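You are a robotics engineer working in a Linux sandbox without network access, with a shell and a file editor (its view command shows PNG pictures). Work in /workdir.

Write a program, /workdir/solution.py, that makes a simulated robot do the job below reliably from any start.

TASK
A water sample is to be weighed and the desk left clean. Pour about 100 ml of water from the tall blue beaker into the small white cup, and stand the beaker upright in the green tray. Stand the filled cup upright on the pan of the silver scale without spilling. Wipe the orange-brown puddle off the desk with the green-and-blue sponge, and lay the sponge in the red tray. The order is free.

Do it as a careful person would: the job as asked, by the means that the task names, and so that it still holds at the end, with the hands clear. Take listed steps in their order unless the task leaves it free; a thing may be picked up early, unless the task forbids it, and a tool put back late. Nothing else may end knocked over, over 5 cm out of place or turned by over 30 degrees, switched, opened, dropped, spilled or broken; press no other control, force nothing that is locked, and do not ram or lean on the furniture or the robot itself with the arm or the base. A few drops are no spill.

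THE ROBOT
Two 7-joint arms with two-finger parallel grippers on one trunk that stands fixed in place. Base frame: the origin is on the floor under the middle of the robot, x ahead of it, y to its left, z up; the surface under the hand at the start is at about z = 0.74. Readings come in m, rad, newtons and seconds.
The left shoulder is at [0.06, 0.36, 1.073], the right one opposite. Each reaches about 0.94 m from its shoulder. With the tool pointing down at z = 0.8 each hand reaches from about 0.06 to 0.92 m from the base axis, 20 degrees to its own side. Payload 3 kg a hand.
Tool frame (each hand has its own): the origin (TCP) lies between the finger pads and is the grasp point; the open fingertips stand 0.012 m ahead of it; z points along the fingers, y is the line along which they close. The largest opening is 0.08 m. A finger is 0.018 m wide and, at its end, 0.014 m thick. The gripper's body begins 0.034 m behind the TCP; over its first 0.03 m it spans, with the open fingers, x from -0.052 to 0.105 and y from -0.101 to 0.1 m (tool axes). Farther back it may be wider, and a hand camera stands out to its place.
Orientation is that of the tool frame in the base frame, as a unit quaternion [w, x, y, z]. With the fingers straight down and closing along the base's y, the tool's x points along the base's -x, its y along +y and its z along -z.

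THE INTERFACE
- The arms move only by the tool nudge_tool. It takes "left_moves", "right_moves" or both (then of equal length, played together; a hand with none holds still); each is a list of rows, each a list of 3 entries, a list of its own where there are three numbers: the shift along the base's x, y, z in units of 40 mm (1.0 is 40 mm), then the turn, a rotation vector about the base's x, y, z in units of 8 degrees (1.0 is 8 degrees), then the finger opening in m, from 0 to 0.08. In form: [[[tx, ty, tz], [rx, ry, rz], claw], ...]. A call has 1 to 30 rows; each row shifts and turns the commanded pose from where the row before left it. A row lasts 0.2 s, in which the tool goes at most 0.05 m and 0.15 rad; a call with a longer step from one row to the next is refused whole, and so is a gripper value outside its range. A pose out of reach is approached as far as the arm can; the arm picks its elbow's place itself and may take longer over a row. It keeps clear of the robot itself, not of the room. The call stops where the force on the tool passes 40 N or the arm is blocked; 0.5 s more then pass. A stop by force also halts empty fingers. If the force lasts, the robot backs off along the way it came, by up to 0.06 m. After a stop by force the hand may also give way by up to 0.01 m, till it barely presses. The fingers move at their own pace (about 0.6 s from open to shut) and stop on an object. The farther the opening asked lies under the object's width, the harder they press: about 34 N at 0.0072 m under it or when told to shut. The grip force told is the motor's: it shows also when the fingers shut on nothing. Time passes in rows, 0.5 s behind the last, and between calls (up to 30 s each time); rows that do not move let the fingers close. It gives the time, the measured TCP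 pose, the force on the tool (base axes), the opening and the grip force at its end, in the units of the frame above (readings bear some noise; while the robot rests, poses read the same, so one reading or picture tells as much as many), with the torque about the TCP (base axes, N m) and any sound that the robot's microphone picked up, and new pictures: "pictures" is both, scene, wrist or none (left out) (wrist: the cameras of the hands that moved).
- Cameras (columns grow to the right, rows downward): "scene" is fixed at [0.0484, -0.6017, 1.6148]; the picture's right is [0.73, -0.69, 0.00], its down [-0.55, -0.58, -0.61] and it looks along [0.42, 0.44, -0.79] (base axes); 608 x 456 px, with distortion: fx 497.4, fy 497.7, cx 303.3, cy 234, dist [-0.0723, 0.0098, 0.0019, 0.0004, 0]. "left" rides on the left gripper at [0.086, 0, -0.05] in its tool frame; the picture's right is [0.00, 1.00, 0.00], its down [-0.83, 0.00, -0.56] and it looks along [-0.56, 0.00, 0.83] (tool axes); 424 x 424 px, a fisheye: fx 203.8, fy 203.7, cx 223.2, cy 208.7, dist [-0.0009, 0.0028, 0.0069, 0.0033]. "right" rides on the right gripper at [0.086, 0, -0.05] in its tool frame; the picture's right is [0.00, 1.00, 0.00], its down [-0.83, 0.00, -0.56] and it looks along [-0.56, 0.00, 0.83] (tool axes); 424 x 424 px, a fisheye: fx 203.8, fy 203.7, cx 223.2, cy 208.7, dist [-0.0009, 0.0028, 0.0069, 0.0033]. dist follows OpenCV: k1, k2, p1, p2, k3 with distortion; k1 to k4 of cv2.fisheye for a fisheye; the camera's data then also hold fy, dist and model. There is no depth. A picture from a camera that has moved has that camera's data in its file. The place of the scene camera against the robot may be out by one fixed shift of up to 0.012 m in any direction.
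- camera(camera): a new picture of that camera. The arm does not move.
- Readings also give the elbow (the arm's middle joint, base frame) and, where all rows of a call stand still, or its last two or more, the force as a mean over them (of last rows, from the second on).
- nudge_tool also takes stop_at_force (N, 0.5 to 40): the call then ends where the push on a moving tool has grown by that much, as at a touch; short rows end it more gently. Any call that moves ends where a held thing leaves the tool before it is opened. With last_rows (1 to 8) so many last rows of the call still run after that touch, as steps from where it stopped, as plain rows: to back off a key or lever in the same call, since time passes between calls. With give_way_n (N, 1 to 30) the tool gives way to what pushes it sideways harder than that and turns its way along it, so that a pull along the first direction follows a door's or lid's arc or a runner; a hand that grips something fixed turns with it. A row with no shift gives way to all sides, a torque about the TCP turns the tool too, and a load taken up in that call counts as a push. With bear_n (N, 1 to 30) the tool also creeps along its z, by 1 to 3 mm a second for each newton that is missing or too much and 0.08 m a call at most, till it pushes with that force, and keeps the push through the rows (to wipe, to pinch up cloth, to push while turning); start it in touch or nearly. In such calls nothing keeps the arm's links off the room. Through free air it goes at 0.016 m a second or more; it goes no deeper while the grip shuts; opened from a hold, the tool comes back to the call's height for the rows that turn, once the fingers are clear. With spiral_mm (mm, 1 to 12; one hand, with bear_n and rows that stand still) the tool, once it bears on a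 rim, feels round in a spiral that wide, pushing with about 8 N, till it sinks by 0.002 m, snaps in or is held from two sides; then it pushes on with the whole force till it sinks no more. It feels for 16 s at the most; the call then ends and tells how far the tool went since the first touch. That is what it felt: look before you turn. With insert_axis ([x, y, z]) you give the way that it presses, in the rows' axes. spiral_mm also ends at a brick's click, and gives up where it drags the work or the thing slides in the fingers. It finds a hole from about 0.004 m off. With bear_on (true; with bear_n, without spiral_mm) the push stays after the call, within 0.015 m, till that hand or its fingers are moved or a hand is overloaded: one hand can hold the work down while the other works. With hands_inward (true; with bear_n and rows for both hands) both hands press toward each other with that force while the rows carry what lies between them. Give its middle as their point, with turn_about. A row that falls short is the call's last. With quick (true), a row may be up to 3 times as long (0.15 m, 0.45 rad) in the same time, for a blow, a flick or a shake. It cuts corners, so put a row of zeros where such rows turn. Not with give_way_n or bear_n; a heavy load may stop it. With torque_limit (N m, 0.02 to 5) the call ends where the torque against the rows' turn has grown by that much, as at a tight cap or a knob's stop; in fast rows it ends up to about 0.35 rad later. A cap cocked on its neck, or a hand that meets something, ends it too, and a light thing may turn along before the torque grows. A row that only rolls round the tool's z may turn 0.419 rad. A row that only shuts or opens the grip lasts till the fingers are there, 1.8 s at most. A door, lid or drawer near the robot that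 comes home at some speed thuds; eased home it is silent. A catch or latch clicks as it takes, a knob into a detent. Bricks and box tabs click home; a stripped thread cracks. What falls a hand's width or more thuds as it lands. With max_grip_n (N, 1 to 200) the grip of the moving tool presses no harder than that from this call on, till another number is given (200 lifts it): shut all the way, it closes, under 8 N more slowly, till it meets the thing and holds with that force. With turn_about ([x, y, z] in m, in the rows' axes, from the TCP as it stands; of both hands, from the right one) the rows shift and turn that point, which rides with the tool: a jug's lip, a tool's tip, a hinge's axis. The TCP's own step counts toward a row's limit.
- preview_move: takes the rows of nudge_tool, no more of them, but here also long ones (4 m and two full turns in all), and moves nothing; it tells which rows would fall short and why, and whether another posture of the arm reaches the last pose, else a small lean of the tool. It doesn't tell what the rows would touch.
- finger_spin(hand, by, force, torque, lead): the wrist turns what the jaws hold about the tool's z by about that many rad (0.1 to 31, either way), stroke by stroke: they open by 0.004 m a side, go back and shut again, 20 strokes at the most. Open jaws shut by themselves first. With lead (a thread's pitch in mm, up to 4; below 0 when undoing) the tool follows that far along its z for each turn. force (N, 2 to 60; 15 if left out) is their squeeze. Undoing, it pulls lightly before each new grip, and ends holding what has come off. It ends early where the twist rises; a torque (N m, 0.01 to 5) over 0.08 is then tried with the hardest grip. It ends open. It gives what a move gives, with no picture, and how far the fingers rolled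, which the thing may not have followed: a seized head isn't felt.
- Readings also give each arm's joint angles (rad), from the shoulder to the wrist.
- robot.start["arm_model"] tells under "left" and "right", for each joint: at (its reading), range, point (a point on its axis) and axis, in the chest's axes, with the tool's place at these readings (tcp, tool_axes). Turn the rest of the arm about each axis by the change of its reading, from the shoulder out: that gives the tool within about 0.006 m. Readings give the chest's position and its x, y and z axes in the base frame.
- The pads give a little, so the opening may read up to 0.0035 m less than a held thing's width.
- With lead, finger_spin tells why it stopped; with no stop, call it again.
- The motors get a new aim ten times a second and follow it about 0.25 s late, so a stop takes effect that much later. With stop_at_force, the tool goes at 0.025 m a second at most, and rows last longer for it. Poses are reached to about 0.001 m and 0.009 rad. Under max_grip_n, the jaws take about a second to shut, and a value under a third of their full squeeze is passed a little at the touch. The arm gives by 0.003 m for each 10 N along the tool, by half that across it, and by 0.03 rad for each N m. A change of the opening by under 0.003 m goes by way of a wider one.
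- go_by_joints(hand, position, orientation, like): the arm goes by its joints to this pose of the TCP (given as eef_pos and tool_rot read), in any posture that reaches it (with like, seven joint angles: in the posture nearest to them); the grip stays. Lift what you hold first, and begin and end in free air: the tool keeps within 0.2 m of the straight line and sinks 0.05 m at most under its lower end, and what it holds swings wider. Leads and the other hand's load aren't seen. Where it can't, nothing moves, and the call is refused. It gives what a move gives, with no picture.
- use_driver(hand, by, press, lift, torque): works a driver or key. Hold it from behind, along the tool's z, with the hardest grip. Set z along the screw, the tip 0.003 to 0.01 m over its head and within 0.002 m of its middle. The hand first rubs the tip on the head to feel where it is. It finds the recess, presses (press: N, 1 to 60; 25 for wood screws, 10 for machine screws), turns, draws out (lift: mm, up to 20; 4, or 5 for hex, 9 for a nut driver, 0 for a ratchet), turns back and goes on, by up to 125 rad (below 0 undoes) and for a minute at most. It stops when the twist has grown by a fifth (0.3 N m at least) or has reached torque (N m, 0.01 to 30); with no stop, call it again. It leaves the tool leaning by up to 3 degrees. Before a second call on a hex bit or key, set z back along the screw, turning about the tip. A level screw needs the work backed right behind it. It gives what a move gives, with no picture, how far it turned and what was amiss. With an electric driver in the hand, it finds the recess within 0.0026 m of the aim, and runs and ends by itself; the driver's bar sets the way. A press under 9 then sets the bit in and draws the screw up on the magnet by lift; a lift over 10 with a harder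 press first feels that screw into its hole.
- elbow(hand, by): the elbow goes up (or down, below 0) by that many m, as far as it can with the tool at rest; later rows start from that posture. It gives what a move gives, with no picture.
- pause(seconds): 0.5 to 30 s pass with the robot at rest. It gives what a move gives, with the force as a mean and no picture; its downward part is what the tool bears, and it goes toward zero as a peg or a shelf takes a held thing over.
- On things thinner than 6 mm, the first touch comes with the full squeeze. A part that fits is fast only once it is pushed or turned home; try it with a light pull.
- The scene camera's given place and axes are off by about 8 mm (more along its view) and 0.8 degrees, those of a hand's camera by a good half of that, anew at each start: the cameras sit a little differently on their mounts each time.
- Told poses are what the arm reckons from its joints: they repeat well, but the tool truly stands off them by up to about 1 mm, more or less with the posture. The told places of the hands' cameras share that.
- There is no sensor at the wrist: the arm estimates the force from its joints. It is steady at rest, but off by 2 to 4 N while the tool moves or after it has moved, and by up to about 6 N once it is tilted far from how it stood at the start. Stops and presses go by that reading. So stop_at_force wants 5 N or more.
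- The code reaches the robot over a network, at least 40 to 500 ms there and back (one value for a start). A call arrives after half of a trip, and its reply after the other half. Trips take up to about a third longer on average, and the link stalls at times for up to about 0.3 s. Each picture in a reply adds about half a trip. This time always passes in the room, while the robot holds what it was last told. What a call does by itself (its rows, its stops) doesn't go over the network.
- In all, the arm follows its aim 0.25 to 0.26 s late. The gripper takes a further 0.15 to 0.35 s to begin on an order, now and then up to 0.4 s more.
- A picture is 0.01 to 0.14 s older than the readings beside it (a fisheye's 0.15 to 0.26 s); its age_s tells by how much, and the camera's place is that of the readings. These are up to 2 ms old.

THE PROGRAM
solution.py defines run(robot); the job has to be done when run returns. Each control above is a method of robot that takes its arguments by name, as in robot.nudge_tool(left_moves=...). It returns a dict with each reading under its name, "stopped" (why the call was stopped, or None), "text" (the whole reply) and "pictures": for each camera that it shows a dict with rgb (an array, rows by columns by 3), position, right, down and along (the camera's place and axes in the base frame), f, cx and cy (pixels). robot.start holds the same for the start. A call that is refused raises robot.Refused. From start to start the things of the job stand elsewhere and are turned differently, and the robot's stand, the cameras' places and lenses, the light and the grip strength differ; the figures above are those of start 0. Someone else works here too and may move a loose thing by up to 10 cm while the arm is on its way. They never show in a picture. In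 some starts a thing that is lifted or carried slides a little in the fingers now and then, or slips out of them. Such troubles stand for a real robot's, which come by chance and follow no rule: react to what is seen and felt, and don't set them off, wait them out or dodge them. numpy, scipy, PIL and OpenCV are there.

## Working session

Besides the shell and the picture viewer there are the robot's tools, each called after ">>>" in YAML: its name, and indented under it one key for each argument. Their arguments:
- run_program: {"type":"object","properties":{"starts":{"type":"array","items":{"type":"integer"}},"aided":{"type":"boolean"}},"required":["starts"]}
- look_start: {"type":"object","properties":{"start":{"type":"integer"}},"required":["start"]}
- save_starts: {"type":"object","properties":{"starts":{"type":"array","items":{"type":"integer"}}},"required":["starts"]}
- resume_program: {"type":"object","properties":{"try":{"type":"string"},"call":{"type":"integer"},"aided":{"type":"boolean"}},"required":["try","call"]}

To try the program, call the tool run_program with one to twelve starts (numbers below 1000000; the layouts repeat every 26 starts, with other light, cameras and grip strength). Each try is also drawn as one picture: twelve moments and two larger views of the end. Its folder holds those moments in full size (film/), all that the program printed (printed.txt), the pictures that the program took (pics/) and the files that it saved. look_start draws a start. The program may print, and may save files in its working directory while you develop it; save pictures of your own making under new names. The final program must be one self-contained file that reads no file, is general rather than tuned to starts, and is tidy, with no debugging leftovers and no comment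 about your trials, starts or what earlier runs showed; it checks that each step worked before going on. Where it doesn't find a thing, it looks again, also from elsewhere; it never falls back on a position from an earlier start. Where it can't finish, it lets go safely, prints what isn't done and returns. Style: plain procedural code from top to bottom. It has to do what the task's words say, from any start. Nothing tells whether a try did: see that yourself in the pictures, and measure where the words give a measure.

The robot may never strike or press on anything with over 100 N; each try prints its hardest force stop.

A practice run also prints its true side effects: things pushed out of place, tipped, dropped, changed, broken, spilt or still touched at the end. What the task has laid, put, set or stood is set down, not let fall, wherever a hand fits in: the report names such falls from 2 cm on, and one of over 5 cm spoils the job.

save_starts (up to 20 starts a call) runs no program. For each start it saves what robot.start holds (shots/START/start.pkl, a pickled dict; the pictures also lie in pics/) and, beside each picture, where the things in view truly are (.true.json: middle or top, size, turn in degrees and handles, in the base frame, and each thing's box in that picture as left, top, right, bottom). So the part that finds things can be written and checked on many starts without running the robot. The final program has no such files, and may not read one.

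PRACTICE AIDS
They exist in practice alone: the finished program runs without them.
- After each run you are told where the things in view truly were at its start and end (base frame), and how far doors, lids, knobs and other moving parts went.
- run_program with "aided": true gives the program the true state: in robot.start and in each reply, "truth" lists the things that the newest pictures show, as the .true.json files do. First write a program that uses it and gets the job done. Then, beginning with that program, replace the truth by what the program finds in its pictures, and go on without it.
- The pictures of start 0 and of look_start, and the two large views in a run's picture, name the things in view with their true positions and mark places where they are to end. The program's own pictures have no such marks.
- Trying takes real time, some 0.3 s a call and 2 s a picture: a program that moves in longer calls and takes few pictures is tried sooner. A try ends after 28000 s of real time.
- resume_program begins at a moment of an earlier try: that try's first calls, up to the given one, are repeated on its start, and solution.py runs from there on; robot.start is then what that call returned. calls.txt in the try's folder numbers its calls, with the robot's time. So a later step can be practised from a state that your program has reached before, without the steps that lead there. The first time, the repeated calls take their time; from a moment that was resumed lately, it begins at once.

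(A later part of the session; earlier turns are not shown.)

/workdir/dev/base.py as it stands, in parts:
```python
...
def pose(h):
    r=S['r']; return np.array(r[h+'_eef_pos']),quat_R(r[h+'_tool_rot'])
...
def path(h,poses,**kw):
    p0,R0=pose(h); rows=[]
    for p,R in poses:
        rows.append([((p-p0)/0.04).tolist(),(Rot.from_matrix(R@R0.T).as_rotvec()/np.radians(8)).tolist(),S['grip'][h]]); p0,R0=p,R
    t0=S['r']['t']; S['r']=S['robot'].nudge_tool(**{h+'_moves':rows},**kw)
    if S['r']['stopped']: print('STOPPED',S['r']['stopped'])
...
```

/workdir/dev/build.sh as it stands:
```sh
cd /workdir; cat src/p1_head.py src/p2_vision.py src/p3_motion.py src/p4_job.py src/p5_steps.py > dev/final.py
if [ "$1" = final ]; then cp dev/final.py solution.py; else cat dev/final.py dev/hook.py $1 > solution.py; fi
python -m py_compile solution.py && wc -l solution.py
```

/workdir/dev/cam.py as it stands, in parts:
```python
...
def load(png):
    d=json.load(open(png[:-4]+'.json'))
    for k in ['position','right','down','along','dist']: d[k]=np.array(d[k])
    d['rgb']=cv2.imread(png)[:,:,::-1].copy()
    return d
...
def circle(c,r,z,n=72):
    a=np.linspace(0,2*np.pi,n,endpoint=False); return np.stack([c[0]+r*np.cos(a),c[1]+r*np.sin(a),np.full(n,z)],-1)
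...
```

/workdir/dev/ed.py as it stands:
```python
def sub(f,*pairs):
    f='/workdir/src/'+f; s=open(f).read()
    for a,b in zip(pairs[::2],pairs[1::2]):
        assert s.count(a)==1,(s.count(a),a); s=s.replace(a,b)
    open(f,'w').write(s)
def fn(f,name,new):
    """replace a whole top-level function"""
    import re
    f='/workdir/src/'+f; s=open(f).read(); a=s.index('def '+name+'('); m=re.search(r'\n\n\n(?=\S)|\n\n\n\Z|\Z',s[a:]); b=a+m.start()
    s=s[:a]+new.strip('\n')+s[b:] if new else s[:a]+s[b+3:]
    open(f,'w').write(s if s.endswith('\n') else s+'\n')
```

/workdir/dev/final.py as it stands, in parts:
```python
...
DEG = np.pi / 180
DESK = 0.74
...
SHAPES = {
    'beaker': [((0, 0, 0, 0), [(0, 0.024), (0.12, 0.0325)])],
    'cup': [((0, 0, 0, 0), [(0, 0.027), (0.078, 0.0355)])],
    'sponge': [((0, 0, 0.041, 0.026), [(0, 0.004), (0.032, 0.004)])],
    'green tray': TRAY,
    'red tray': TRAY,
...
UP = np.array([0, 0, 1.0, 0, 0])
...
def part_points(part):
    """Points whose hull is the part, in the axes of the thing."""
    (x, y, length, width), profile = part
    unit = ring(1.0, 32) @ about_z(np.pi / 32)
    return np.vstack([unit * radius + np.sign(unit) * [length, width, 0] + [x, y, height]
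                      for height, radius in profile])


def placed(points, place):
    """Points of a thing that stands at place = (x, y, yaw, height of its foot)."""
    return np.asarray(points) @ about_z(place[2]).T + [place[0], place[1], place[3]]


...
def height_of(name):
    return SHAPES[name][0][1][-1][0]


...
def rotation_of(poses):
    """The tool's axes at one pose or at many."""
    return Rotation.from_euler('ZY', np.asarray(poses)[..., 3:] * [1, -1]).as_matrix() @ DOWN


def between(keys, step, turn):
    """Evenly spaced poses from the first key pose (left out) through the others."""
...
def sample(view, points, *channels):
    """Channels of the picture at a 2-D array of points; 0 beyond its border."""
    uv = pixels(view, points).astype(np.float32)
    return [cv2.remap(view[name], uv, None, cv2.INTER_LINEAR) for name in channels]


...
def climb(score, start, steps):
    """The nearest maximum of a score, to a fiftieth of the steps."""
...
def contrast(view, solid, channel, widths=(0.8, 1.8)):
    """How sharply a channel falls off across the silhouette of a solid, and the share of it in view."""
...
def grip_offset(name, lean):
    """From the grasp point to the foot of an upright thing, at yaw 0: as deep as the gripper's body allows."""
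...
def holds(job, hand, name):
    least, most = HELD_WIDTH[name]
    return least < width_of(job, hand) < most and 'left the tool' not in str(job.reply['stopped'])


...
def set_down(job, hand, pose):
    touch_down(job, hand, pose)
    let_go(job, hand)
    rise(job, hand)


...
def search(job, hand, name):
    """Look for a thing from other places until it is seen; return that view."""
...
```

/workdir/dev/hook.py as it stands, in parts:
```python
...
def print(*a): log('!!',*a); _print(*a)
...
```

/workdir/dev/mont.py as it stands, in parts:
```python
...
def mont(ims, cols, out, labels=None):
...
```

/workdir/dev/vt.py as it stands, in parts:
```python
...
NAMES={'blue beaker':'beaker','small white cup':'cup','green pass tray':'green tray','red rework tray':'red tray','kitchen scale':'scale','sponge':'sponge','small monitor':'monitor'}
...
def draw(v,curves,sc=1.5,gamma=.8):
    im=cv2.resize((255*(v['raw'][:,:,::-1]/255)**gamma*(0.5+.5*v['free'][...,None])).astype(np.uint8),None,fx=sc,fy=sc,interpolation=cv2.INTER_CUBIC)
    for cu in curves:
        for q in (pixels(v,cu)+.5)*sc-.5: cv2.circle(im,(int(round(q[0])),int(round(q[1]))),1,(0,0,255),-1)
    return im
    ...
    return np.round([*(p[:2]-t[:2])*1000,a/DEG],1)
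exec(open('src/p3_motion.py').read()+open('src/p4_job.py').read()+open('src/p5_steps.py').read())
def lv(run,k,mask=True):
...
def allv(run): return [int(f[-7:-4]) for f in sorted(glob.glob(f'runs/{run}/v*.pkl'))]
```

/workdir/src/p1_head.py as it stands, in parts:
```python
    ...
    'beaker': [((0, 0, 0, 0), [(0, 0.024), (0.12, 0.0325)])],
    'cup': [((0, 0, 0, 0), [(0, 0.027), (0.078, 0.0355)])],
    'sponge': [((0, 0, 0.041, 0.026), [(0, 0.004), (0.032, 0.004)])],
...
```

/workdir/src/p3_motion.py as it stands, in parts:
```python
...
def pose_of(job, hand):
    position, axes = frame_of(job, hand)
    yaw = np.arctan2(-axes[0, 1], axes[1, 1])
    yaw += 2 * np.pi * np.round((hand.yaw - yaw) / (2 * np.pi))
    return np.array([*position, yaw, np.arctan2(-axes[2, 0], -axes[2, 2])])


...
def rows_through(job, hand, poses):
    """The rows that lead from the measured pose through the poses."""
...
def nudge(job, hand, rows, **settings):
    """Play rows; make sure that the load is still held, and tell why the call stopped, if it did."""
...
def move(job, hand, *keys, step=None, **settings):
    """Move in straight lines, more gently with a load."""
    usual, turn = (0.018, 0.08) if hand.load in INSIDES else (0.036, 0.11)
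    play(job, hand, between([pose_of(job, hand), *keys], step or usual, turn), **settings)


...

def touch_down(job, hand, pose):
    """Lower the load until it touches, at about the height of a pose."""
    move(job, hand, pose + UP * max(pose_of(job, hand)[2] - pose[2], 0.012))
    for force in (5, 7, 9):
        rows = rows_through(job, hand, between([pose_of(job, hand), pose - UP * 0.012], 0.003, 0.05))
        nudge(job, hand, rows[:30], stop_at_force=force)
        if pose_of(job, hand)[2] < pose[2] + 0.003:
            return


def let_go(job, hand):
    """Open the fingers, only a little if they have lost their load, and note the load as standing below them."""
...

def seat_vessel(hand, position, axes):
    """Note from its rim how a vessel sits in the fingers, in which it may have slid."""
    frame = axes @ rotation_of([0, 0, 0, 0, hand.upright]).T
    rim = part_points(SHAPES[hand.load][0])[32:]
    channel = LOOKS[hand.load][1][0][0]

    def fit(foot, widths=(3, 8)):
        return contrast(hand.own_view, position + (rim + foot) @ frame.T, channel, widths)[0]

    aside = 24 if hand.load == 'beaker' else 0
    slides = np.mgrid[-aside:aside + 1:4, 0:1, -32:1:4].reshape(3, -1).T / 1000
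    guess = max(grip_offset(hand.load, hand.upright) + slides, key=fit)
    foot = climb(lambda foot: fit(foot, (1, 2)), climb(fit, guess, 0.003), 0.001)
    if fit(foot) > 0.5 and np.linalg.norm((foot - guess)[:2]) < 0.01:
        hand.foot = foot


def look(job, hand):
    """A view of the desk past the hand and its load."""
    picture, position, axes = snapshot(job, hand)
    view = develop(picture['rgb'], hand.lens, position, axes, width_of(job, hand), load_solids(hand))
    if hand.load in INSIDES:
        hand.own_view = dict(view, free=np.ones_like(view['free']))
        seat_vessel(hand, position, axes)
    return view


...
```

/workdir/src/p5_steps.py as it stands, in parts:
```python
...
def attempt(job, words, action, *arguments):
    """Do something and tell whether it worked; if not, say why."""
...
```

View /workdir/runs/051_start134/film.png

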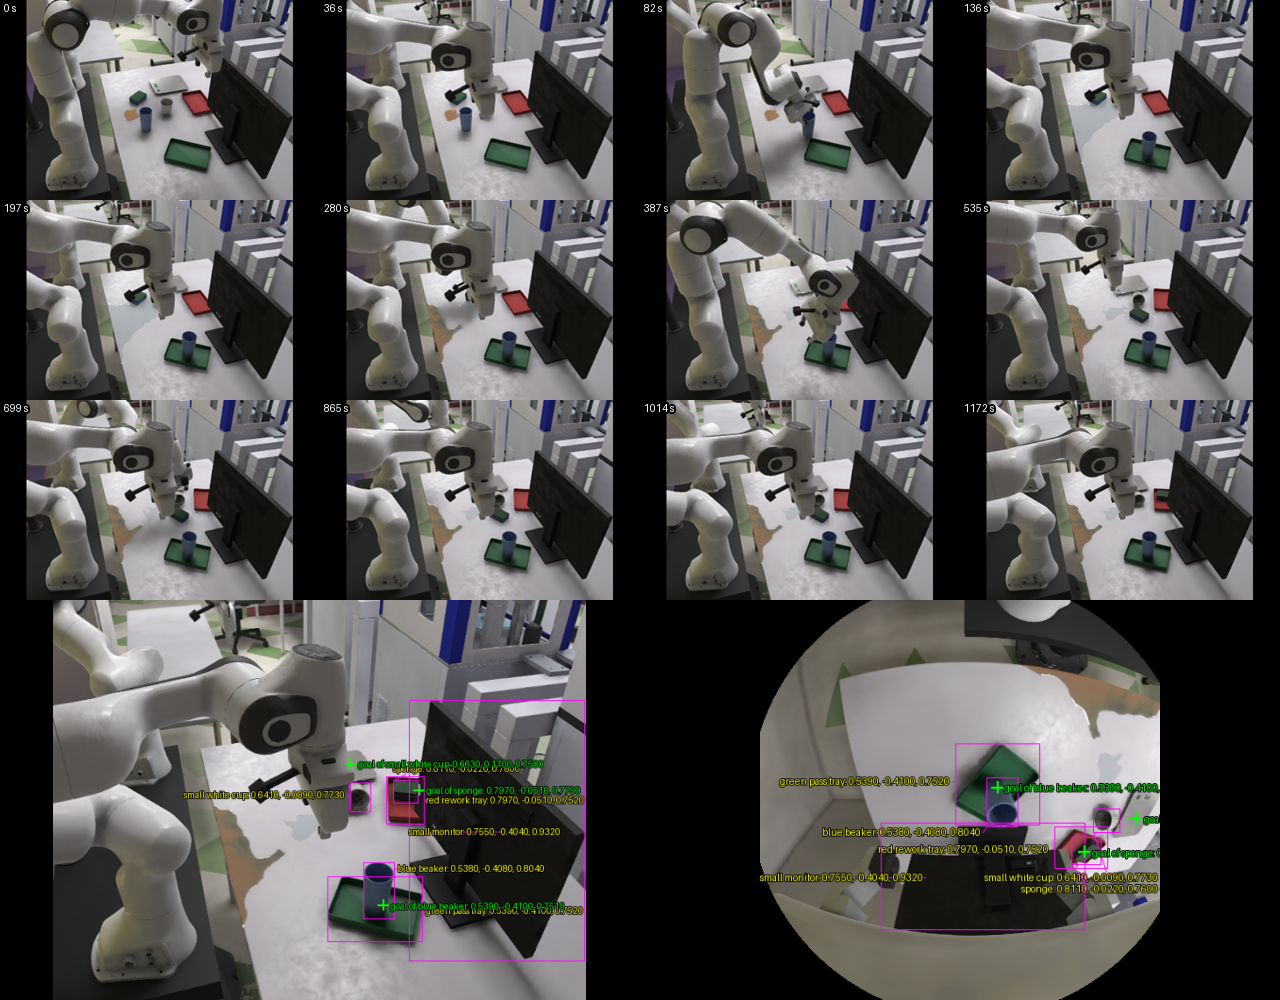

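```bash
cd /workdir; export PYTHONPATH=dev:$PYTHONPATH; cat > /tmp/d.py <<'E'
from vt import *
ims=[];lab=[]
run='051_start134'
for r,k in ((run,17),(run,18),('050_start134',18)):
    v,d=lv(r,k,False); h=d['hand']; cur=[]
    if h.load:
        frame=d['axes']@rotation_of([0,0,0,0,h.upright]).T; rim=part_points(SHAPES['cup'][0])[32:]
        for foot in (grip_offset('cup',0),np.array([.0011,.0006,-.0871])): cur.append(d['position']+(rim+foot)@frame.T)
        v['free'][:]=1
        for foot in (grip_offset('cup',0),grip_offset('cup',0)+[-.0025,0,0],np.array([.0011,.0006,-.0871])): print(r,foot,contrast(v,d['position']+(rim+foot)@frame.T,'cream',(3,8)),contrast(v,d['position']+(rim+foot)@frame.T,'cream',(1,2)))
    ims.append(draw(v,cur,1.3,1)); lab.append(f'{r} {k}')
    ims.append(cv2.resize(cv2.cvtColor(np.uint8((v['cream']+1)*127),cv2.COLOR_GRAY2BGR),None,fx=1.3,fy=1.3)); lab.append('')
mont(ims[::2]+ims[1::2],3,'dev/v.png',lab[::2]+lab[1::2])
E
python /tmp/d.py; grep -h "inhand" runs/04[234]*/log.txt runs/05*/log.txt | python -c "
import sys,re,numpy as np
E=[]
for l in sys.stdin:
    m=re.search(r'err \[(.*)\]',l)
    if m and m[1].strip(): E.append([float(x) for x in m[1].split()])
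E=np.abs(E); print(len(E),np.percentile(E,[50,90,99,100],axis=0)); print(E[E.max(1)>6])"
```

```text
051_start134 [ 0.     0.    -0.055] [0.46450397 1.        ] [0.34637663 1.        ]
051_start134 [-0.0025  0.     -0.055 ] [0.43888694 1.        ] [0.26033443 1.        ]
051_start134 [ 0.0011  0.0006 -0.0871] [0.48561415 1.        ] [0.36576885 1.        ]
050_start134 [ 0.     0.    -0.055] [0.47652313 1.        ] [0.32820803 1.        ]
050_start134 [-0.0025  0.     -0.055 ] [0.50364304 1.        ] [0.29667532 1.        ]
050_start134 [ 0.0011  0.0006 -0.0871] [0.4698037 1.       ] [0.34002125 1.        ]
457 [[ 0.6    0.5    0.6  ]
 [ 3.1    1.3    1.5  ]
 [ 5.688  2.744  5.044]
 [ 9.4    6.    32.7  ]]
[[ 6.5  0.8  2.7]
 [ 9.4  6.   0.9]
 [ 3.5  1.6 32.4]
 [ 3.9  1.3 32.7]]
```

View /workdir/dev/v.png

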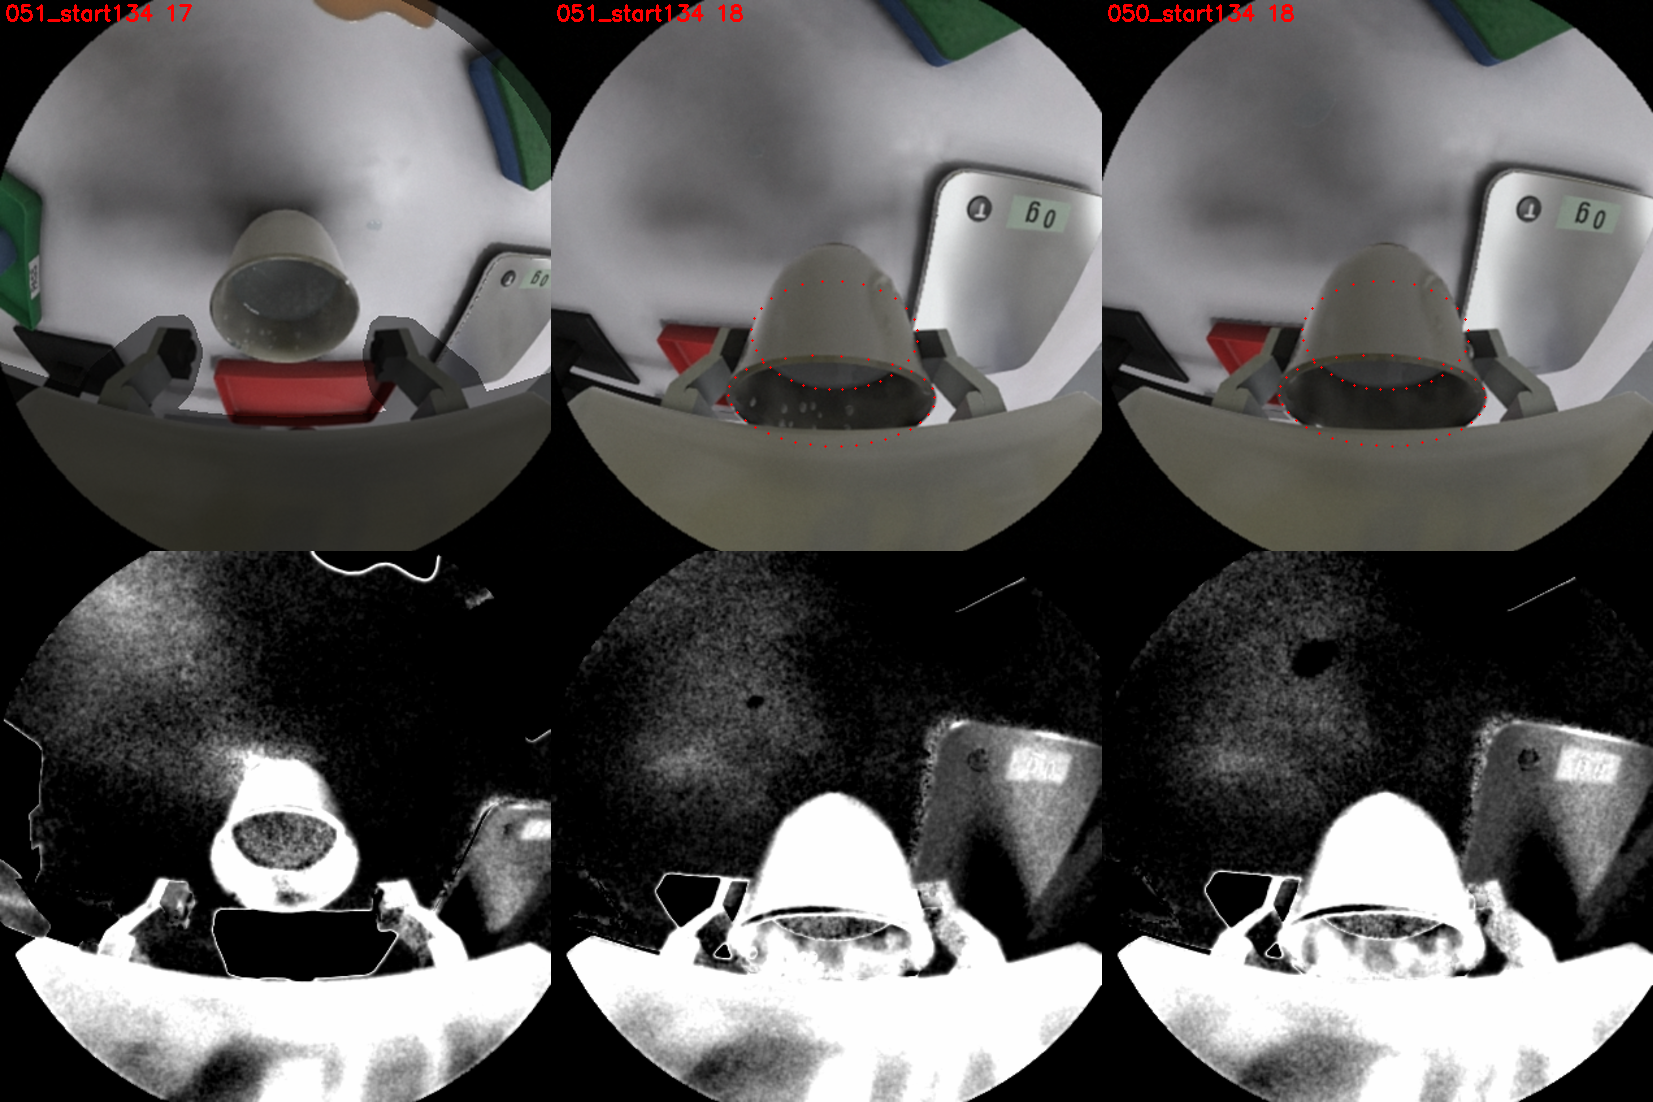

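```bash
cd /workdir; export PYTHONPATH=dev:$PYTHONPATH; nproc; cat > /tmp/c.py <<'E'
from vt import *
out=[]
for run in sorted(os.path.basename(r) for r in glob.glob('runs/*')):
    for k in allv(run):
        try: d=pickle.load(open(f'runs/{run}/v{k:03d}.pkl','rb'))
        except Exception: continue
        if d.get('load') not in('cup','beaker') or not d.get('truth') or d.get('lens') is None: continue
        t=[t for t in d['truth'] if NAMES.get(t['name'])==d['load']]
        if not t: continue
        frame=d['axes']@rotation_of([0,0,0,0,d['upright']]).T
        foot=(np.array(t[0]['centre'])-d['position'])@frame-[0,0,height_of(d['load'])/2]
        out.append((run,k,d['load'],foot,foot-grip_offset(d['load'],d['upright']),d['upright'],t[0].get('tilt'),d['width'],round((d['pose'][4]-d['upright'])/DEG)))
pickle.dump(out,open('dev/seats.pkl','wb'))
import collections
print(collections.Counter((o[2],round(o[5]/DEG)) for o in out)); print(sorted({o[0][:3] for o in out}))
for o in out:
    if np.linalg.norm(o[4])>.007: print(o[0],o[1],o[2],np.round(o[4]*1000,1),round(o[5]/DEG),o[6],o[7],o[8])
E
python /tmp/c.py; grep -h "touch_down" runs/04[234]*/log.txt runs/05*/log.txt | grep -o "stop_at_force': [0-9]*} stop=[a-zN]*" | sort | uniq -c; grep -H "touch_down" runs/04[234]*/log.txt runs/05*/log.txt | grep -v "stop_at_force': 5}" | cut -c1-200
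```

```text
2
Counter({('beaker', -35): 629, ('cup', 0): 143, ('cup', 15): 14})
['017', '018', '021', '025', '035', '036', '040', '042', '043', '044', '050', '051']
021_start53 26 cup [ -1.3  -0.3 -17.2] 0 1 0.07 0
021_start64 18 cup [ -6.9  -0.2 -16.8] 0 1 0.07 0
040_start87 9 beaker [  0.3  -0.6 -11. ] -35 0 0.0646 0
040_start87 10 beaker [  0.5  -0.9 -10.1] -35 1 0.0643 0
040_start87 11 beaker [  0.2  -0.  -10.6] -35 36 0.0643 36
040_start87 12 beaker [ -3.3  -0.8 -10.3] -35 4 0.0643 0
040_start87 13 beaker [ -3.8  -0.9 -11. ] -35 4 0.064 0
043_start113 18 cup [-1.4  0.6 -7.4] 0 1 0.0686 0
043_start115 15 beaker [  2.9   0.2 -10.5] -35 0 0.0651 0
043_start116 10 beaker [ -0.1  -3.5 -11.3] -35 2 0.0641 0
044_start117 22 beaker [ -8.    0.3 -10.9] -35 0 0.0642 0
044_start117 23 beaker [ -8.    0.3 -10.9] -35 0 0.0642 0
044_start126 15 beaker [-0.5  0.3 -9.5] -35 0 0.0651 0
044_start126 16 beaker [-0.5  0.3 -9.5] -35 0 0.0651 0
    228 stop_at_force': 5} stop=stopped
     14 stop_at_force': 7} stop=stopped
      4 stop_at_force': 9} stop=stopped
runs/042_start72/log.txt:  t75 pour_sample>bring_to_cup>arrive>travel>carry>check_grip>set_down>touch_down {'stop_at_force': 7} stop=stopped in row 2 (right hand): z=0.8536 F=[-0.8, 0.7, 1.6] w=0.0648
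runs/042_start72/log.txt:  t76 pour_sample>bring_to_cup>arrive>travel>carry>check_grip>set_down>touch_down {'stop_at_force': 9} stop=stopped in row 3 (right hand): z=0.8535 F=[-0.3, -0.3, 1.1] w=0.064
runs/042_start92/log.txt:  t310 stow>put_away>arrive>travel>carry>check_grip>set_down>touch_down {'stop_at_force': 7} stop=stopped in row 3 (left hand):  z=0.804 F=[-1.8, -0.6, -0.5] w=0.0706 
runs/042_start92/log.txt:  t311 stow>put_away>arrive>travel>carry>check_grip>set_down>touch_down {'stop_at_force': 9} stop=stopped in row 4 (left hand):  z=0.803 F=[-2.1, -0.3, -1.5] w=0.0706 
runs/042_start93/log.txt:  t142 stow>put_away>arrive>travel>carry>check_grip>set_down>touch_down {'stop_at_force': 7} stop=stopped in row 4 (left hand):  z=0.802 F=[1.5, -0.1, 0.4] w=0.069 
runs/042_start93/log.txt:  t144 SLID cup stow>put_away>arrive>travel>carry>check_grip>set_down>touch_down [ 6.5 -0.3 20.4] tilt 0 top -779 lean 0 w 0.0688
runs/042_start93/log.txt:  t144 stow>put_away>arrive>travel>carry>check_grip>set_down>touch_down {'stop_at_force': 9} stop=stopped in row 4 (left hand):  z=0.7994 F=[-0.1, 0.5, -0.5] w=0.0688 
runs/042_start95/log.txt:  t210 stow>put_away>set_down>touch_down {'stop_at_force': 7} stop=stopped in row 5 (left hand):  z=0.7656 F=[-1.0, -0.5, 5.2] w=0.0268 
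runs/042_start99/log.txt:  t183 wipe_desk>wipe>touch_down {'stop_at_force': 7} stop=stopped in row 5 (left hand):  z=0.7615 F=[-0.9, 0.9, 3.6] w=0.0237 
runs/042_start99/log.txt:  t219 stow>put_away>set_down>touch_down {'stop_at_force': 7} stop=stopped in row 6 (left hand):  z=0.7659 F=[-1.1, 1.3, 2.5] w=0.0237 
runs/043_start106/log.txt:  t210 SLID sponge stow>put_away>set_down>touch_down>move [-6.2  0.9  7.1] tilt None top 20 lean 0 w 0.0234
runs/044_start121/log.txt:  t400 wipe_desk>wipe>touch_down {'stop_at_force': 7} stop=stopped in row 5 (left hand):  z=0.7622 F=[0.7, 0.1, 4.7] w=0.0239 
runs/050_start132/log.txt:  t191 wipe_desk>wipe>touch_down {'stop_at_force': 7} stop=stopped in row 4 (left hand):  z=0.7677 F=[3.0, -3.3, 4.2] w=0.0235 
runs/050_start132/log.txt:  t192 wipe_desk>wipe>touch_down {'stop_at_force': 9} stop=stopped in row 5 (left hand):  z=0.7636 F=[3.1, -3.0, 6.3] w=0.0237 
runs/050_start136/log.txt:  t164 wipe_desk>wipe>touch_down {'stop_at_force': 7} stop=stopped in row 5 (left hand):  z=0.762 F=[1.8, 0.6, 3.5] w=0.0263 
runs/051_start132/log.txt:  t190 wipe_desk>wipe>touch_down {'stop_at_force': 7} stop=stopped in row 4 (left hand):  z=0.763 F=[2.6, 0.0, 3.5] w=0.025 
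runs/051_start132/log.txt:  t227 wipe_desk>wipe_drops>wipe>touch_down {'stop_at_force': 7} stop=stopped in row 5 (left hand):  z=0.7625 F=[1.6, 0.1, 4.2] w=0.025 
runs/051_start132/log.txt:  t250 stow>put_away>set_down>touch_down {'stop_at_force': 7} stop=stopped in row 5 (left hand):  z=0.766 F=[0.9, -0.3, 2.8] w=0.025 
runs/051_start95/log.txt:  t158 wipe_desk>wipe>touch_down {'stop_at_force': 7} stop=stopped in row 4 (left hand):  z=0.7618 F=[-0.3, -1.1, 6.2] w=0.0266 
runs/051_start95/log.txt:  t197 stow>put_away>set_down>touch_down {'stop_at_force': 7} stop=stopped in row 5 (left hand):  z=0.7664 F=[0.9, -1.5, 5.4] w=0.026 
```

```bash
cd /workdir; export PYTHONPATH=dev:$PYTHONPATH; cat > /tmp/c.py <<'E'
from vt import *
S=pickle.load(open('dev/seats.pkl','rb')); zs=np.arange(-32,5,2)/1000; R=[]
for o in S:
    if o[2]!='cup': continue
    v,d=lv(o[0],o[1],False); own=dict(v,free=np.ones_like(v['free']))
    frame=d['axes']@rotation_of([0,0,0,0,d['upright']]).T; pts=part_points(SHAPES['cup'][0]); g=grip_offset('cup',d['upright'])
    row=[]
    for z in zs:
        P=d['position']+(pts+g+[0,0,z])@frame.T
        row.append([contrast(own,P[32:],'cream',(3,8))[0],contrast(own,P,'cream',(3,8))[0],*contrast(v,P,'cream',(3,8))])
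    R.append((o,np.array(row)))
pickle.dump(R,open('/tmp/R.pkl','wb'))
E
python /tmp/c.py; cat > /tmp/c2.py <<'E'
import pickle,numpy as np
R=pickle.load(open('/tmp/R.pkl','rb')); zs=np.arange(-32,5,2)/1000
for name,f in dict(rim=lambda r:r[:,0],hull=lambda r:r[:,1],hullm=lambda r:r[:,2]/r[:,3],both=lambda r:(r[:,0]+r[:,1])/2,bothm=lambda r:(r[:,0]+r[:,2]/r[:,3])/2).items():
    M=[];E=[];T=[]
    for o,r in R:
        s=f(r); near=np.abs(zs-o[4][2])<=.0045; far=np.abs(zs-o[4][2])>.009
        M.append(s[near].max()-s[far].max()); E.append((zs[s.argmax()]-o[4][2])*1000); T.append(s[near].max())
    print(name,'margin',np.round(np.percentile(M,[0,1,5,25,50]),2),'err',np.round(np.percentile(E,[0,5,50,95,100]),1),'top',np.round(np.percentile(T,[0,5,50]),2))
E
python /tmp/c2.py
```

```text
rim margin [-0.03  0.01  0.11  0.17  0.22] err [-32.3  -2.4  -0.4   0.7   2.3] top [0.42 0.56 0.64]
hull margin [0.07 0.08 0.11 0.14 0.17] err [-4.3 -2.4 -0.6  0.5  2.2] top [0.58 0.6  0.67]
hullm margin [-0.04 -0.03  0.03  0.1   0.15] err [-32.2  -3.8   3.3   4.5   5.9] top [0.44 0.5  0.61]
both margin [0.07 0.09 0.13 0.18 0.21] err [-4.3 -2.4 -0.4  0.6  2.2] top [0.54 0.59 0.65]
bothm margin [0.05 0.07 0.08 0.13 0.18] err [-2.8 -2.1 -0.4  1.5  2.3] top [0.52 0.54 0.61]
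```

```bash
cd /workdir/src; cp p3_motion.py /tmp/p3_old.py; cat > /tmp/e.py <<'E'
from ed import *
sub('p3_motion.py',
'''    """Note from its rim how a vessel sits in the fingers, in which it may have slid."""''',
'''    """Note from its rim and its silhouette how a vessel sits in the fingers, in which it may have slid."""''',
'''    rim = part_points(SHAPES[hand.load][0])[32:]
''','''    whole = part_points(SHAPES[hand.load][0])
''',
'''        return contrast(hand.own_view, position + (rim + foot) @ frame.T, channel, widths)[0]
''','''        return np.mean([contrast(hand.own_view, position + (solid + foot) @ frame.T, channel, widths)[0]
                        for solid in (whole, whole[32:])])
''')
fn('p3_motion.py','touch_down','''
def touch_down(job, hand, pose):
    """Lower the load until it touches: at about the height of a pose, or as far below as it seemed to have slid."""
    move(job, hand, pose + UP * max(pose_of(job, hand)[2] - pose[2], 0.012))
    unslid = pose - UP * max(grip_offset(hand.load, hand.upright)[2] - hand.foot[2], 0)
    for force in (5, 7, 9):
        rows = rows_through(job, hand, between([pose_of(job, hand), unslid - UP * 0.012], 0.003, 0.05))
        nudge(job, hand, rows[:30], stop_at_force=force)
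        if pose_of(job, hand)[2] < unslid[2] + 0.003:
            return
''')
E
PYTHONPATH=../dev:$PYTHONPATH python /tmp/e.py; cd ..; export PYTHONPATH=dev:$PYTHONPATH; cat > /tmp/c.py <<'E'
from vt import *
import re
src=open('/tmp/p3_old.py').read(); a=src.index('def seat_vessel'); exec(src[a:src.index('def look(')].replace('seat_vessel','seat_old'))
S=pickle.load(open('dev/seats.pkl','rb')); part=int(sys.argv[1]); R=[]
for o in S[part::2]:
    v,d=lv(o[0],o[1],False); own=dict(v,free=np.ones_like(v['free'])); r=[]
    for f in (seat_old,seat_vessel):
        h=SimpleNamespace(load=o[2],upright=o[5],foot=None,own_view=own); f(h,d['position'],d['axes']); r.append(h.foot)
    R.append((o,*r))
pickle.dump(R,open(f'/tmp/R{part}.pkl','wb'))
E
time (OMP_NUM_THREADS=1 python /tmp/c.py 0 & OMP_NUM_THREADS=1 python /tmp/c.py 1; wait); cat > /tmp/c2.py <<'E'
import pickle,numpy as np
R=pickle.load(open('/tmp/R0.pkl','rb'))+pickle.load(open('/tmp/R1.pkl','rb'))
for n in('cup','beaker'):
  for i in(1,2):
    Q=[r for r in R if r[0][2]==n]; E=np.array([r[i]-r[0][3] for r in Q if r[i] is not None])*1000
    print(n,i,'none',len(Q)-len(E),'mean',E.mean(0).round(1),'p95',np.percentile(abs(E),95,axis=0).round(1),'max',abs(E).max(0).round(1))
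for r in R:
    if r[2] is None or np.abs(r[2]-r[0][3]).max()>.006: print(r[0][0],r[0][1],r[0][2],r[0][6],r[0][8],[None if x is None else ((x-r[0][3])*1000).round(1) for x in r[1:]])
E
python /tmp/c2.py
```

```text
cup 1 none 5 mean [ 2.5  0.2 -0.7] p95 [5.8 2.2 1.9] max [8.3 3.  4.4]
cup 2 none 0 mean [ 2.3  0.3 -0.6] p95 [5.3 2.5 2.5] max [7.9 3.5 7.7]
beaker 1 none 0 mean [-0.4 -0.2 -0.4] p95 [1.5 1.1 1.8] max [4.2 2.9 6.6]
beaker 2 none 0 mean [-0.4 -0.2 -0.5] p95 [1.5 1.1 1.9] max [4.2 2.9 6.4]
035_start78 13 beaker 1 0 [array([ 0.7, -0.2, -6.6]), array([ 1. ,  0.2, -6.4])]
050_start134 18 cup 0 0 [None, array([ 7.3,  0.2, -4.9])]
050_start135 18 cup 0 0 [array([ 4. ,  1.4, -3.6]), array([ 7.9, -3.3, -7.7])]
051_start134 19 cup 1 0 [None, array([ 7.3,  1.4, -4.9])]
051_start140 19 cup 0 0 [array([ 5.6,  0.8, -0.6]), array([ 7. ,  3.3, -0.4])]
real	0m58.147s
user	1m52.032s
sys	0m0.384s
```

```bash
cd /workdir; export PYTHONPATH=dev:$PYTHONPATH; cat > /tmp/c.py <<'E'
from vt import *
S=[o for o in pickle.load(open('dev/seats.pkl','rb')) if o[2]=='cup']
V=[(o,*lv(o[0],o[1],False)) for o in S]
def P(*prof): return part_points(((0,0,0,0),prof))
ims=[]
for o,v,d in [x for x in V if x[0][0] in('050_start134','050_start135','051_start140','021_start53')][:6]:
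    frame=d['axes']@rotation_of([0,0,0,0,d['upright']]).T
    cur=[d['position']+(P((h,r))+o[3])@frame.T for h,r in((0,.027),(.03,.0313),(.078,.0355))]
    ims.append(draw(v,cur,3,.8)[450:1100,350:950])
mont(ims,3,'dev/v.png')
def seat(v,d,solids):
    own=dict(v,free=np.ones_like(v['free'])); frame=d['axes']@rotation_of([0,0,0,0,d['upright']]).T
    def fit(foot,widths=(3,8)): return np.mean([contrast(own,d['position']+(s+foot)@frame.T,'cream',widths)[0] for s in solids])
    slides=np.mgrid[0:1,0:1,-32:1:4].reshape(3,-1).T/1000
    guess=max(grip_offset('cup',d['upright'])+slides,key=fit)
    foot=climb(lambda f:fit(f,(1,2)),climb(fit,guess,.003),.001)
    return foot,fit(foot)
W=P((0,.027),(.078,.0355)); W3=P((0,.025),(.03,.0313),(.078,.0355))
var={'W+in':(W,P((.078,.033))),'W3+in':(W3,P((.078,.033))),'W3+out':(W3,P((.078,.0355))),'W+in+out':(W,P((.078,.033)),P((.078,.0355))),'W+mid':(W,P((.078,.034))),'W':(W,)}
for n in list(var)[int(sys.argv[1])::2]:
    r=[seat(v,d,var[n]) for o,v,d in V]; E=np.array([a[0]-x[0][3] for a,x in zip(r,V)])*1000
    print(n,'mean',E.mean(0).round(1),'p95',np.percentile(abs(E),95,axis=0).round(1),'max',abs(E).max(0).round(1),'fit',np.percentile([a[1] for a in r],[0,5,50]).round(2))
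E
(OMP_NUM_THREADS=1 python /tmp/c.py 0 & OMP_NUM_THREADS=1 python /tmp/c.py 1; wait)
```

```text
W3+in mean [ 0.5  0.2 -0.1] p95 [2.8 1.6 2. ] max [6.3 2.9 5.8] fit [0.57 0.59 0.66]
W+in+out mean [ 1.3  0.4 -0.2] p95 [4.9 2.3 2.3] max [7.  3.5 4. ] fit [0.52 0.56 0.63]
W mean [ 2.1  0.4 -0.6] p95 [5.2 2.6 2.2] max [6.1 3.8 4.7] fit [0.58 0.6  0.68]
W+in mean [ 0.8  0.3 -0.1] p95 [4.8 2.4 2.6] max [8.2 3.3 7. ] fit [0.55 0.57 0.64]
W3+out mean [ 1.3  0.3 -0.3] p95 [3.4 1.8 1.6] max [5.2 3.  2.7] fit [0.56 0.6  0.67]
W+mid mean [ 1.1  0.3 -0.3] p95 [4.9 2.3 2.7] max [7.7 3.  6.8] fit [0.55 0.57 0.65]
```

View /workdir/dev/v.png

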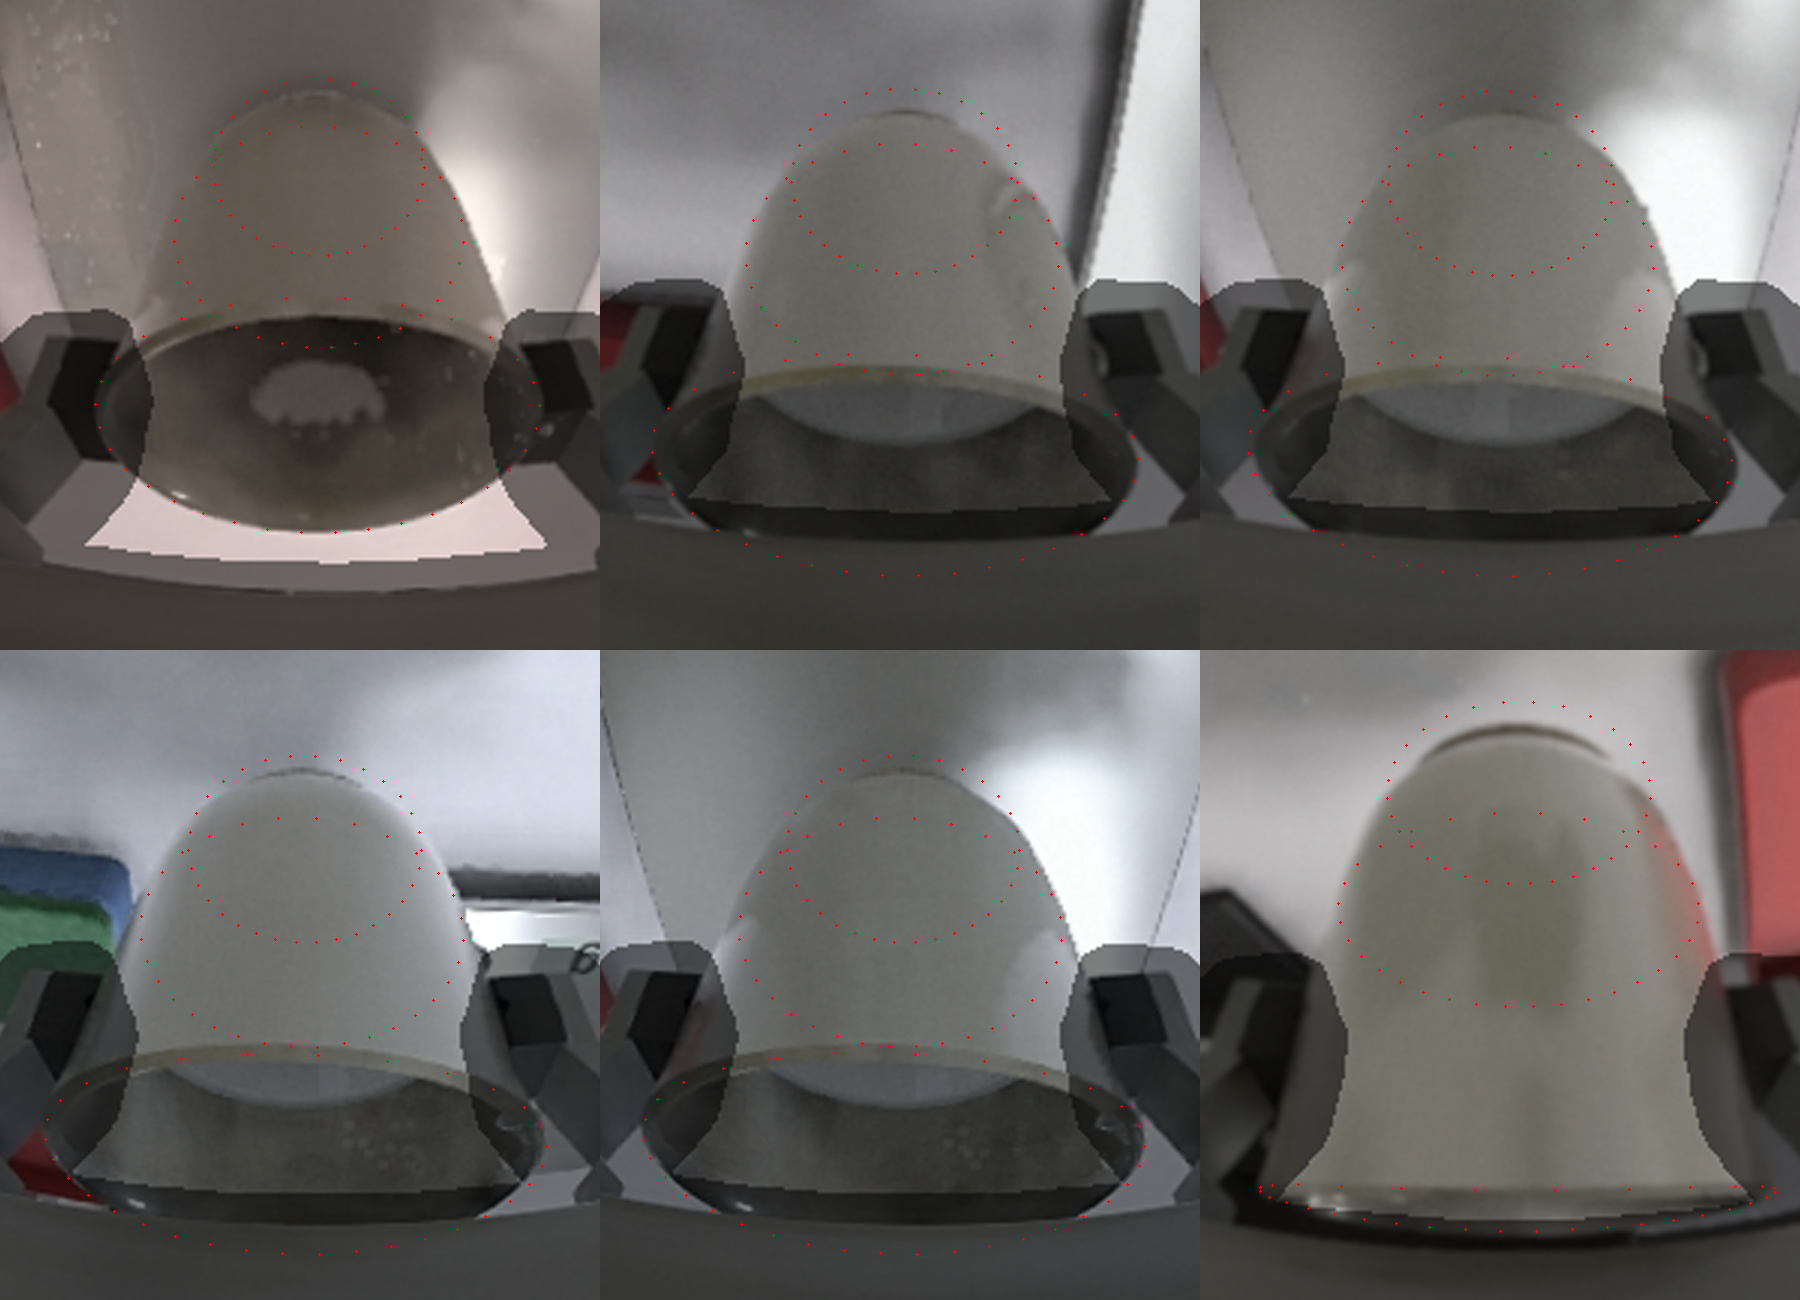

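```bash
cd /workdir; export PYTHONPATH=dev:$PYTHONPATH; python - <<'E'
s=open('/tmp/c.py').read(); a=s.index("var={"); b=s.index("for n in list(var)")
s=s[:a]+"""O=P((.078,.0355))
var={str(p):(P(*p),O) for p in [((0,.023),(.03,.0313),(.078,.0355)),((0,.022),(.03,.0313),(.078,.0355)),((0,.023),(.025,.0305),(.078,.0355)),((0,.024),(.03,.0313),(.078,.0355))]}
"""+s[b:]
open('/tmp/c.py','w').write(s)
E
(OMP_NUM_THREADS=1 python /tmp/c.py 0 & OMP_NUM_THREADS=1 python /tmp/c.py 1; wait); grep -n "32\b" src/*.py | grep -v "0\.[0-9]*32\|float32\|int32"
```

```text
((0, 0.023), (0.03, 0.0313), (0.078, 0.0355)) mean [ 0.7  0.2 -0.3] p95 [3.  1.7 1.5] max [5.1 2.6 9.4] fit [0.3  0.61 0.67]
((0, 0.023), (0.025, 0.0305), (0.078, 0.0355)) mean [ 0.5  0.2 -0.3] p95 [2.9 1.8 1.5] max [5.3 2.6 9.4] fit [0.29 0.61 0.67]
((0, 0.022), (0.03, 0.0313), (0.078, 0.0355)) mean [ 0.5  0.2 -0.3] p95 [2.9 1.5 1.4] max [5.4 2.5 9.3] fit [0.31 0.61 0.67]
((0, 0.024), (0.03, 0.0313), (0.078, 0.0355)) mean [ 0.9  0.2 -0.4] p95 [3.3 1.8 1.6] max [5.6 2.9 5.3] fit [0.57 0.61 0.67]
src/p1_head.py:81:GRASP_LEANS = {'beaker': [-35], 'cup': [0, -15, 15, -30], 'sponge': [0, 10, -12, 18, -24, -32]}
src/p1_head.py:121:    unit = ring(1.0, 32) @ about_z(np.pi / 32)
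src/p3_motion.py:256:                        for solid in (whole, whole[32:])])
src/p3_motion.py:259:    slides = np.mgrid[-aside:aside + 1:4, 0:1, -32:1:4].reshape(3, -1).T / 1000
src/p4_job.py:101:    footprint, slants = load_solids(hand)[0][:32], [0]
```

```bash
cd /workdir/src; cat > /tmp/e.py <<'E'
from ed import *
sub('p1_head.py',"[(0, 0.027), (0.078, 0.0355)]","[(0, 0.0235), (0.03, 0.0313), (0.078, 0.0355)]")
sub('p3_motion.py',"whole[32:]","whole[-32:]","aside = 24 if hand.load == 'beaker' else 0","aside = 24 if hand.load == 'beaker' else 8")
E
PYTHONPATH=../dev:$PYTHONPATH python /tmp/e.py; cd ..; export PYTHONPATH=dev:$PYTHONPATH; cat > /tmp/c.py <<'E'
from vt import *
S=[o for o in pickle.load(open('dev/seats.pkl','rb')) if o[2]=='cup']; E=[]
for o in S:
    v,d=lv(o[0],o[1],False); own=dict(v,free=np.ones_like(v['free']))
    h=SimpleNamespace(load=o[2],upright=o[5],foot=None,own_view=own); seat_vessel(h,d['position'],d['axes'])
    if h.foot is None or abs(h.foot-o[3]).max()>.004: print(o[0],o[1],o[4].round(4),h.foot if h.foot is None else (h.foot-o[3]).round(4))
    if h.foot is not None: E.append((h.foot-o[3])*1000)
E=np.array(E); print(len(S),len(E),'mean',E.mean(0).round(1),'p95',np.percentile(abs(E),95,axis=0).round(1),'max',abs(E).max(0).round(1))
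E
python /tmp/c.py
```

```text
021_start63 18 [-0.0024 -0.0001  0.0008] [ 0.0055 -0.0017 -0.0014]
042_start87 18 [-0.0033 -0.0009 -0.0014] [ 0.0041  0.0015 -0.0005]
050_start134 19 [-0.002  -0.0012 -0.0001] [ 0.0042  0.0025 -0.0025]
051_start134 18 [-0.0025 -0.0008  0.0003] [ 0.0021  0.0006 -0.0049]
157 157 mean [ 0.7  0.2 -0.3] p95 [3.3 1.8 1.6] max [5.5 2.8 4.9]
```

```bash
cd /workdir/src; cat > /tmp/e.py <<'E'
from ed import *
fn('p5_steps.py','clear_hands','''
def lower_in_place(job, hand):
    """Set the load down on whatever lies below it."""
    x, y, _, yaw, _ = pose_of(job, hand)
    set_down(job, hand, np.array([x, y, DESK - hand.foot[2], yaw, hand.upright]))


def clear_hands(job):
    """Stand down whatever is still held, and take both hands out of the way."""
    for hand in (job.left, job.right):
        for action in (stand_down, lower_in_place):
            if hand.load and holds(job, hand, hand.load):
                attempt(job, f'stand the {hand.load} down', action, hand)
        attempt(job, f'open the {hand.side} hand', let_go, hand)
        attempt(job, f'take the {hand.side} hand away', park, hand)
''')
E
PYTHONPATH=../dev:$PYTHONPATH python /tmp/e.py; cd ..; sh dev/build.sh; python dev/lint.py; export PYTHONPATH=dev:$PYTHONPATH; cat > dev/drips.py <<'E'
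# usage: drips.py prefix -> the desk around the pour: before wiping, in the look for drops, at the end
from vt import *
ims=[];lab=[]
for run in sorted(os.path.basename(r) for p in sys.argv[1:] for r in glob.glob(f'runs/{p}*')):
    D={k:pickle.load(open(f'runs/{run}/v{k:03d}.pkl','rb')) for k in allv(run)}
    t=[k for k,d in D.items() if 'tip' in d['where']]; w=[k for k,d in D.items() if 'wipe_drops' in d['where']]
    if not t or not w: continue
    cup=D[t[-1]]['places']['cup']; yaw=D[t[-1]]['pose'][3]
    for k in (w[0],max(D)-3):
        v,d=lv(run,k); g=np.mgrid[-0.08:0.08:0.0008,-0.06:0.16:0.0008].transpose(1,2,0)[...,::-1]
        pts=placed(np.dstack([g,np.zeros(g.shape[:2])]).reshape(-1,3),[cup[0],cup[1],yaw,DESK]).reshape(*g.shape[:2],3)
        im=sample(dict(v,raw=v['raw'].astype(np.float32)),pts,'raw')[0]; m=np.median(im,(0,1)); im=np.clip(150+(im/m-1)*300,0,255).astype(np.uint8)[:,:,::-1].copy()
        cv2.circle(im,(75,100),44,(0,0,255),1); ims.append(im); lab.append(run.replace('_start',' ')+(' end' if k!=w[0] else ''))
mont(ims,6,'dev/v.png',lab)
E
python dev/drips.py 051
```

```text
1330 solution.py
unused local likely_places {'score'}
unused {'run'}
blank runs []
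```

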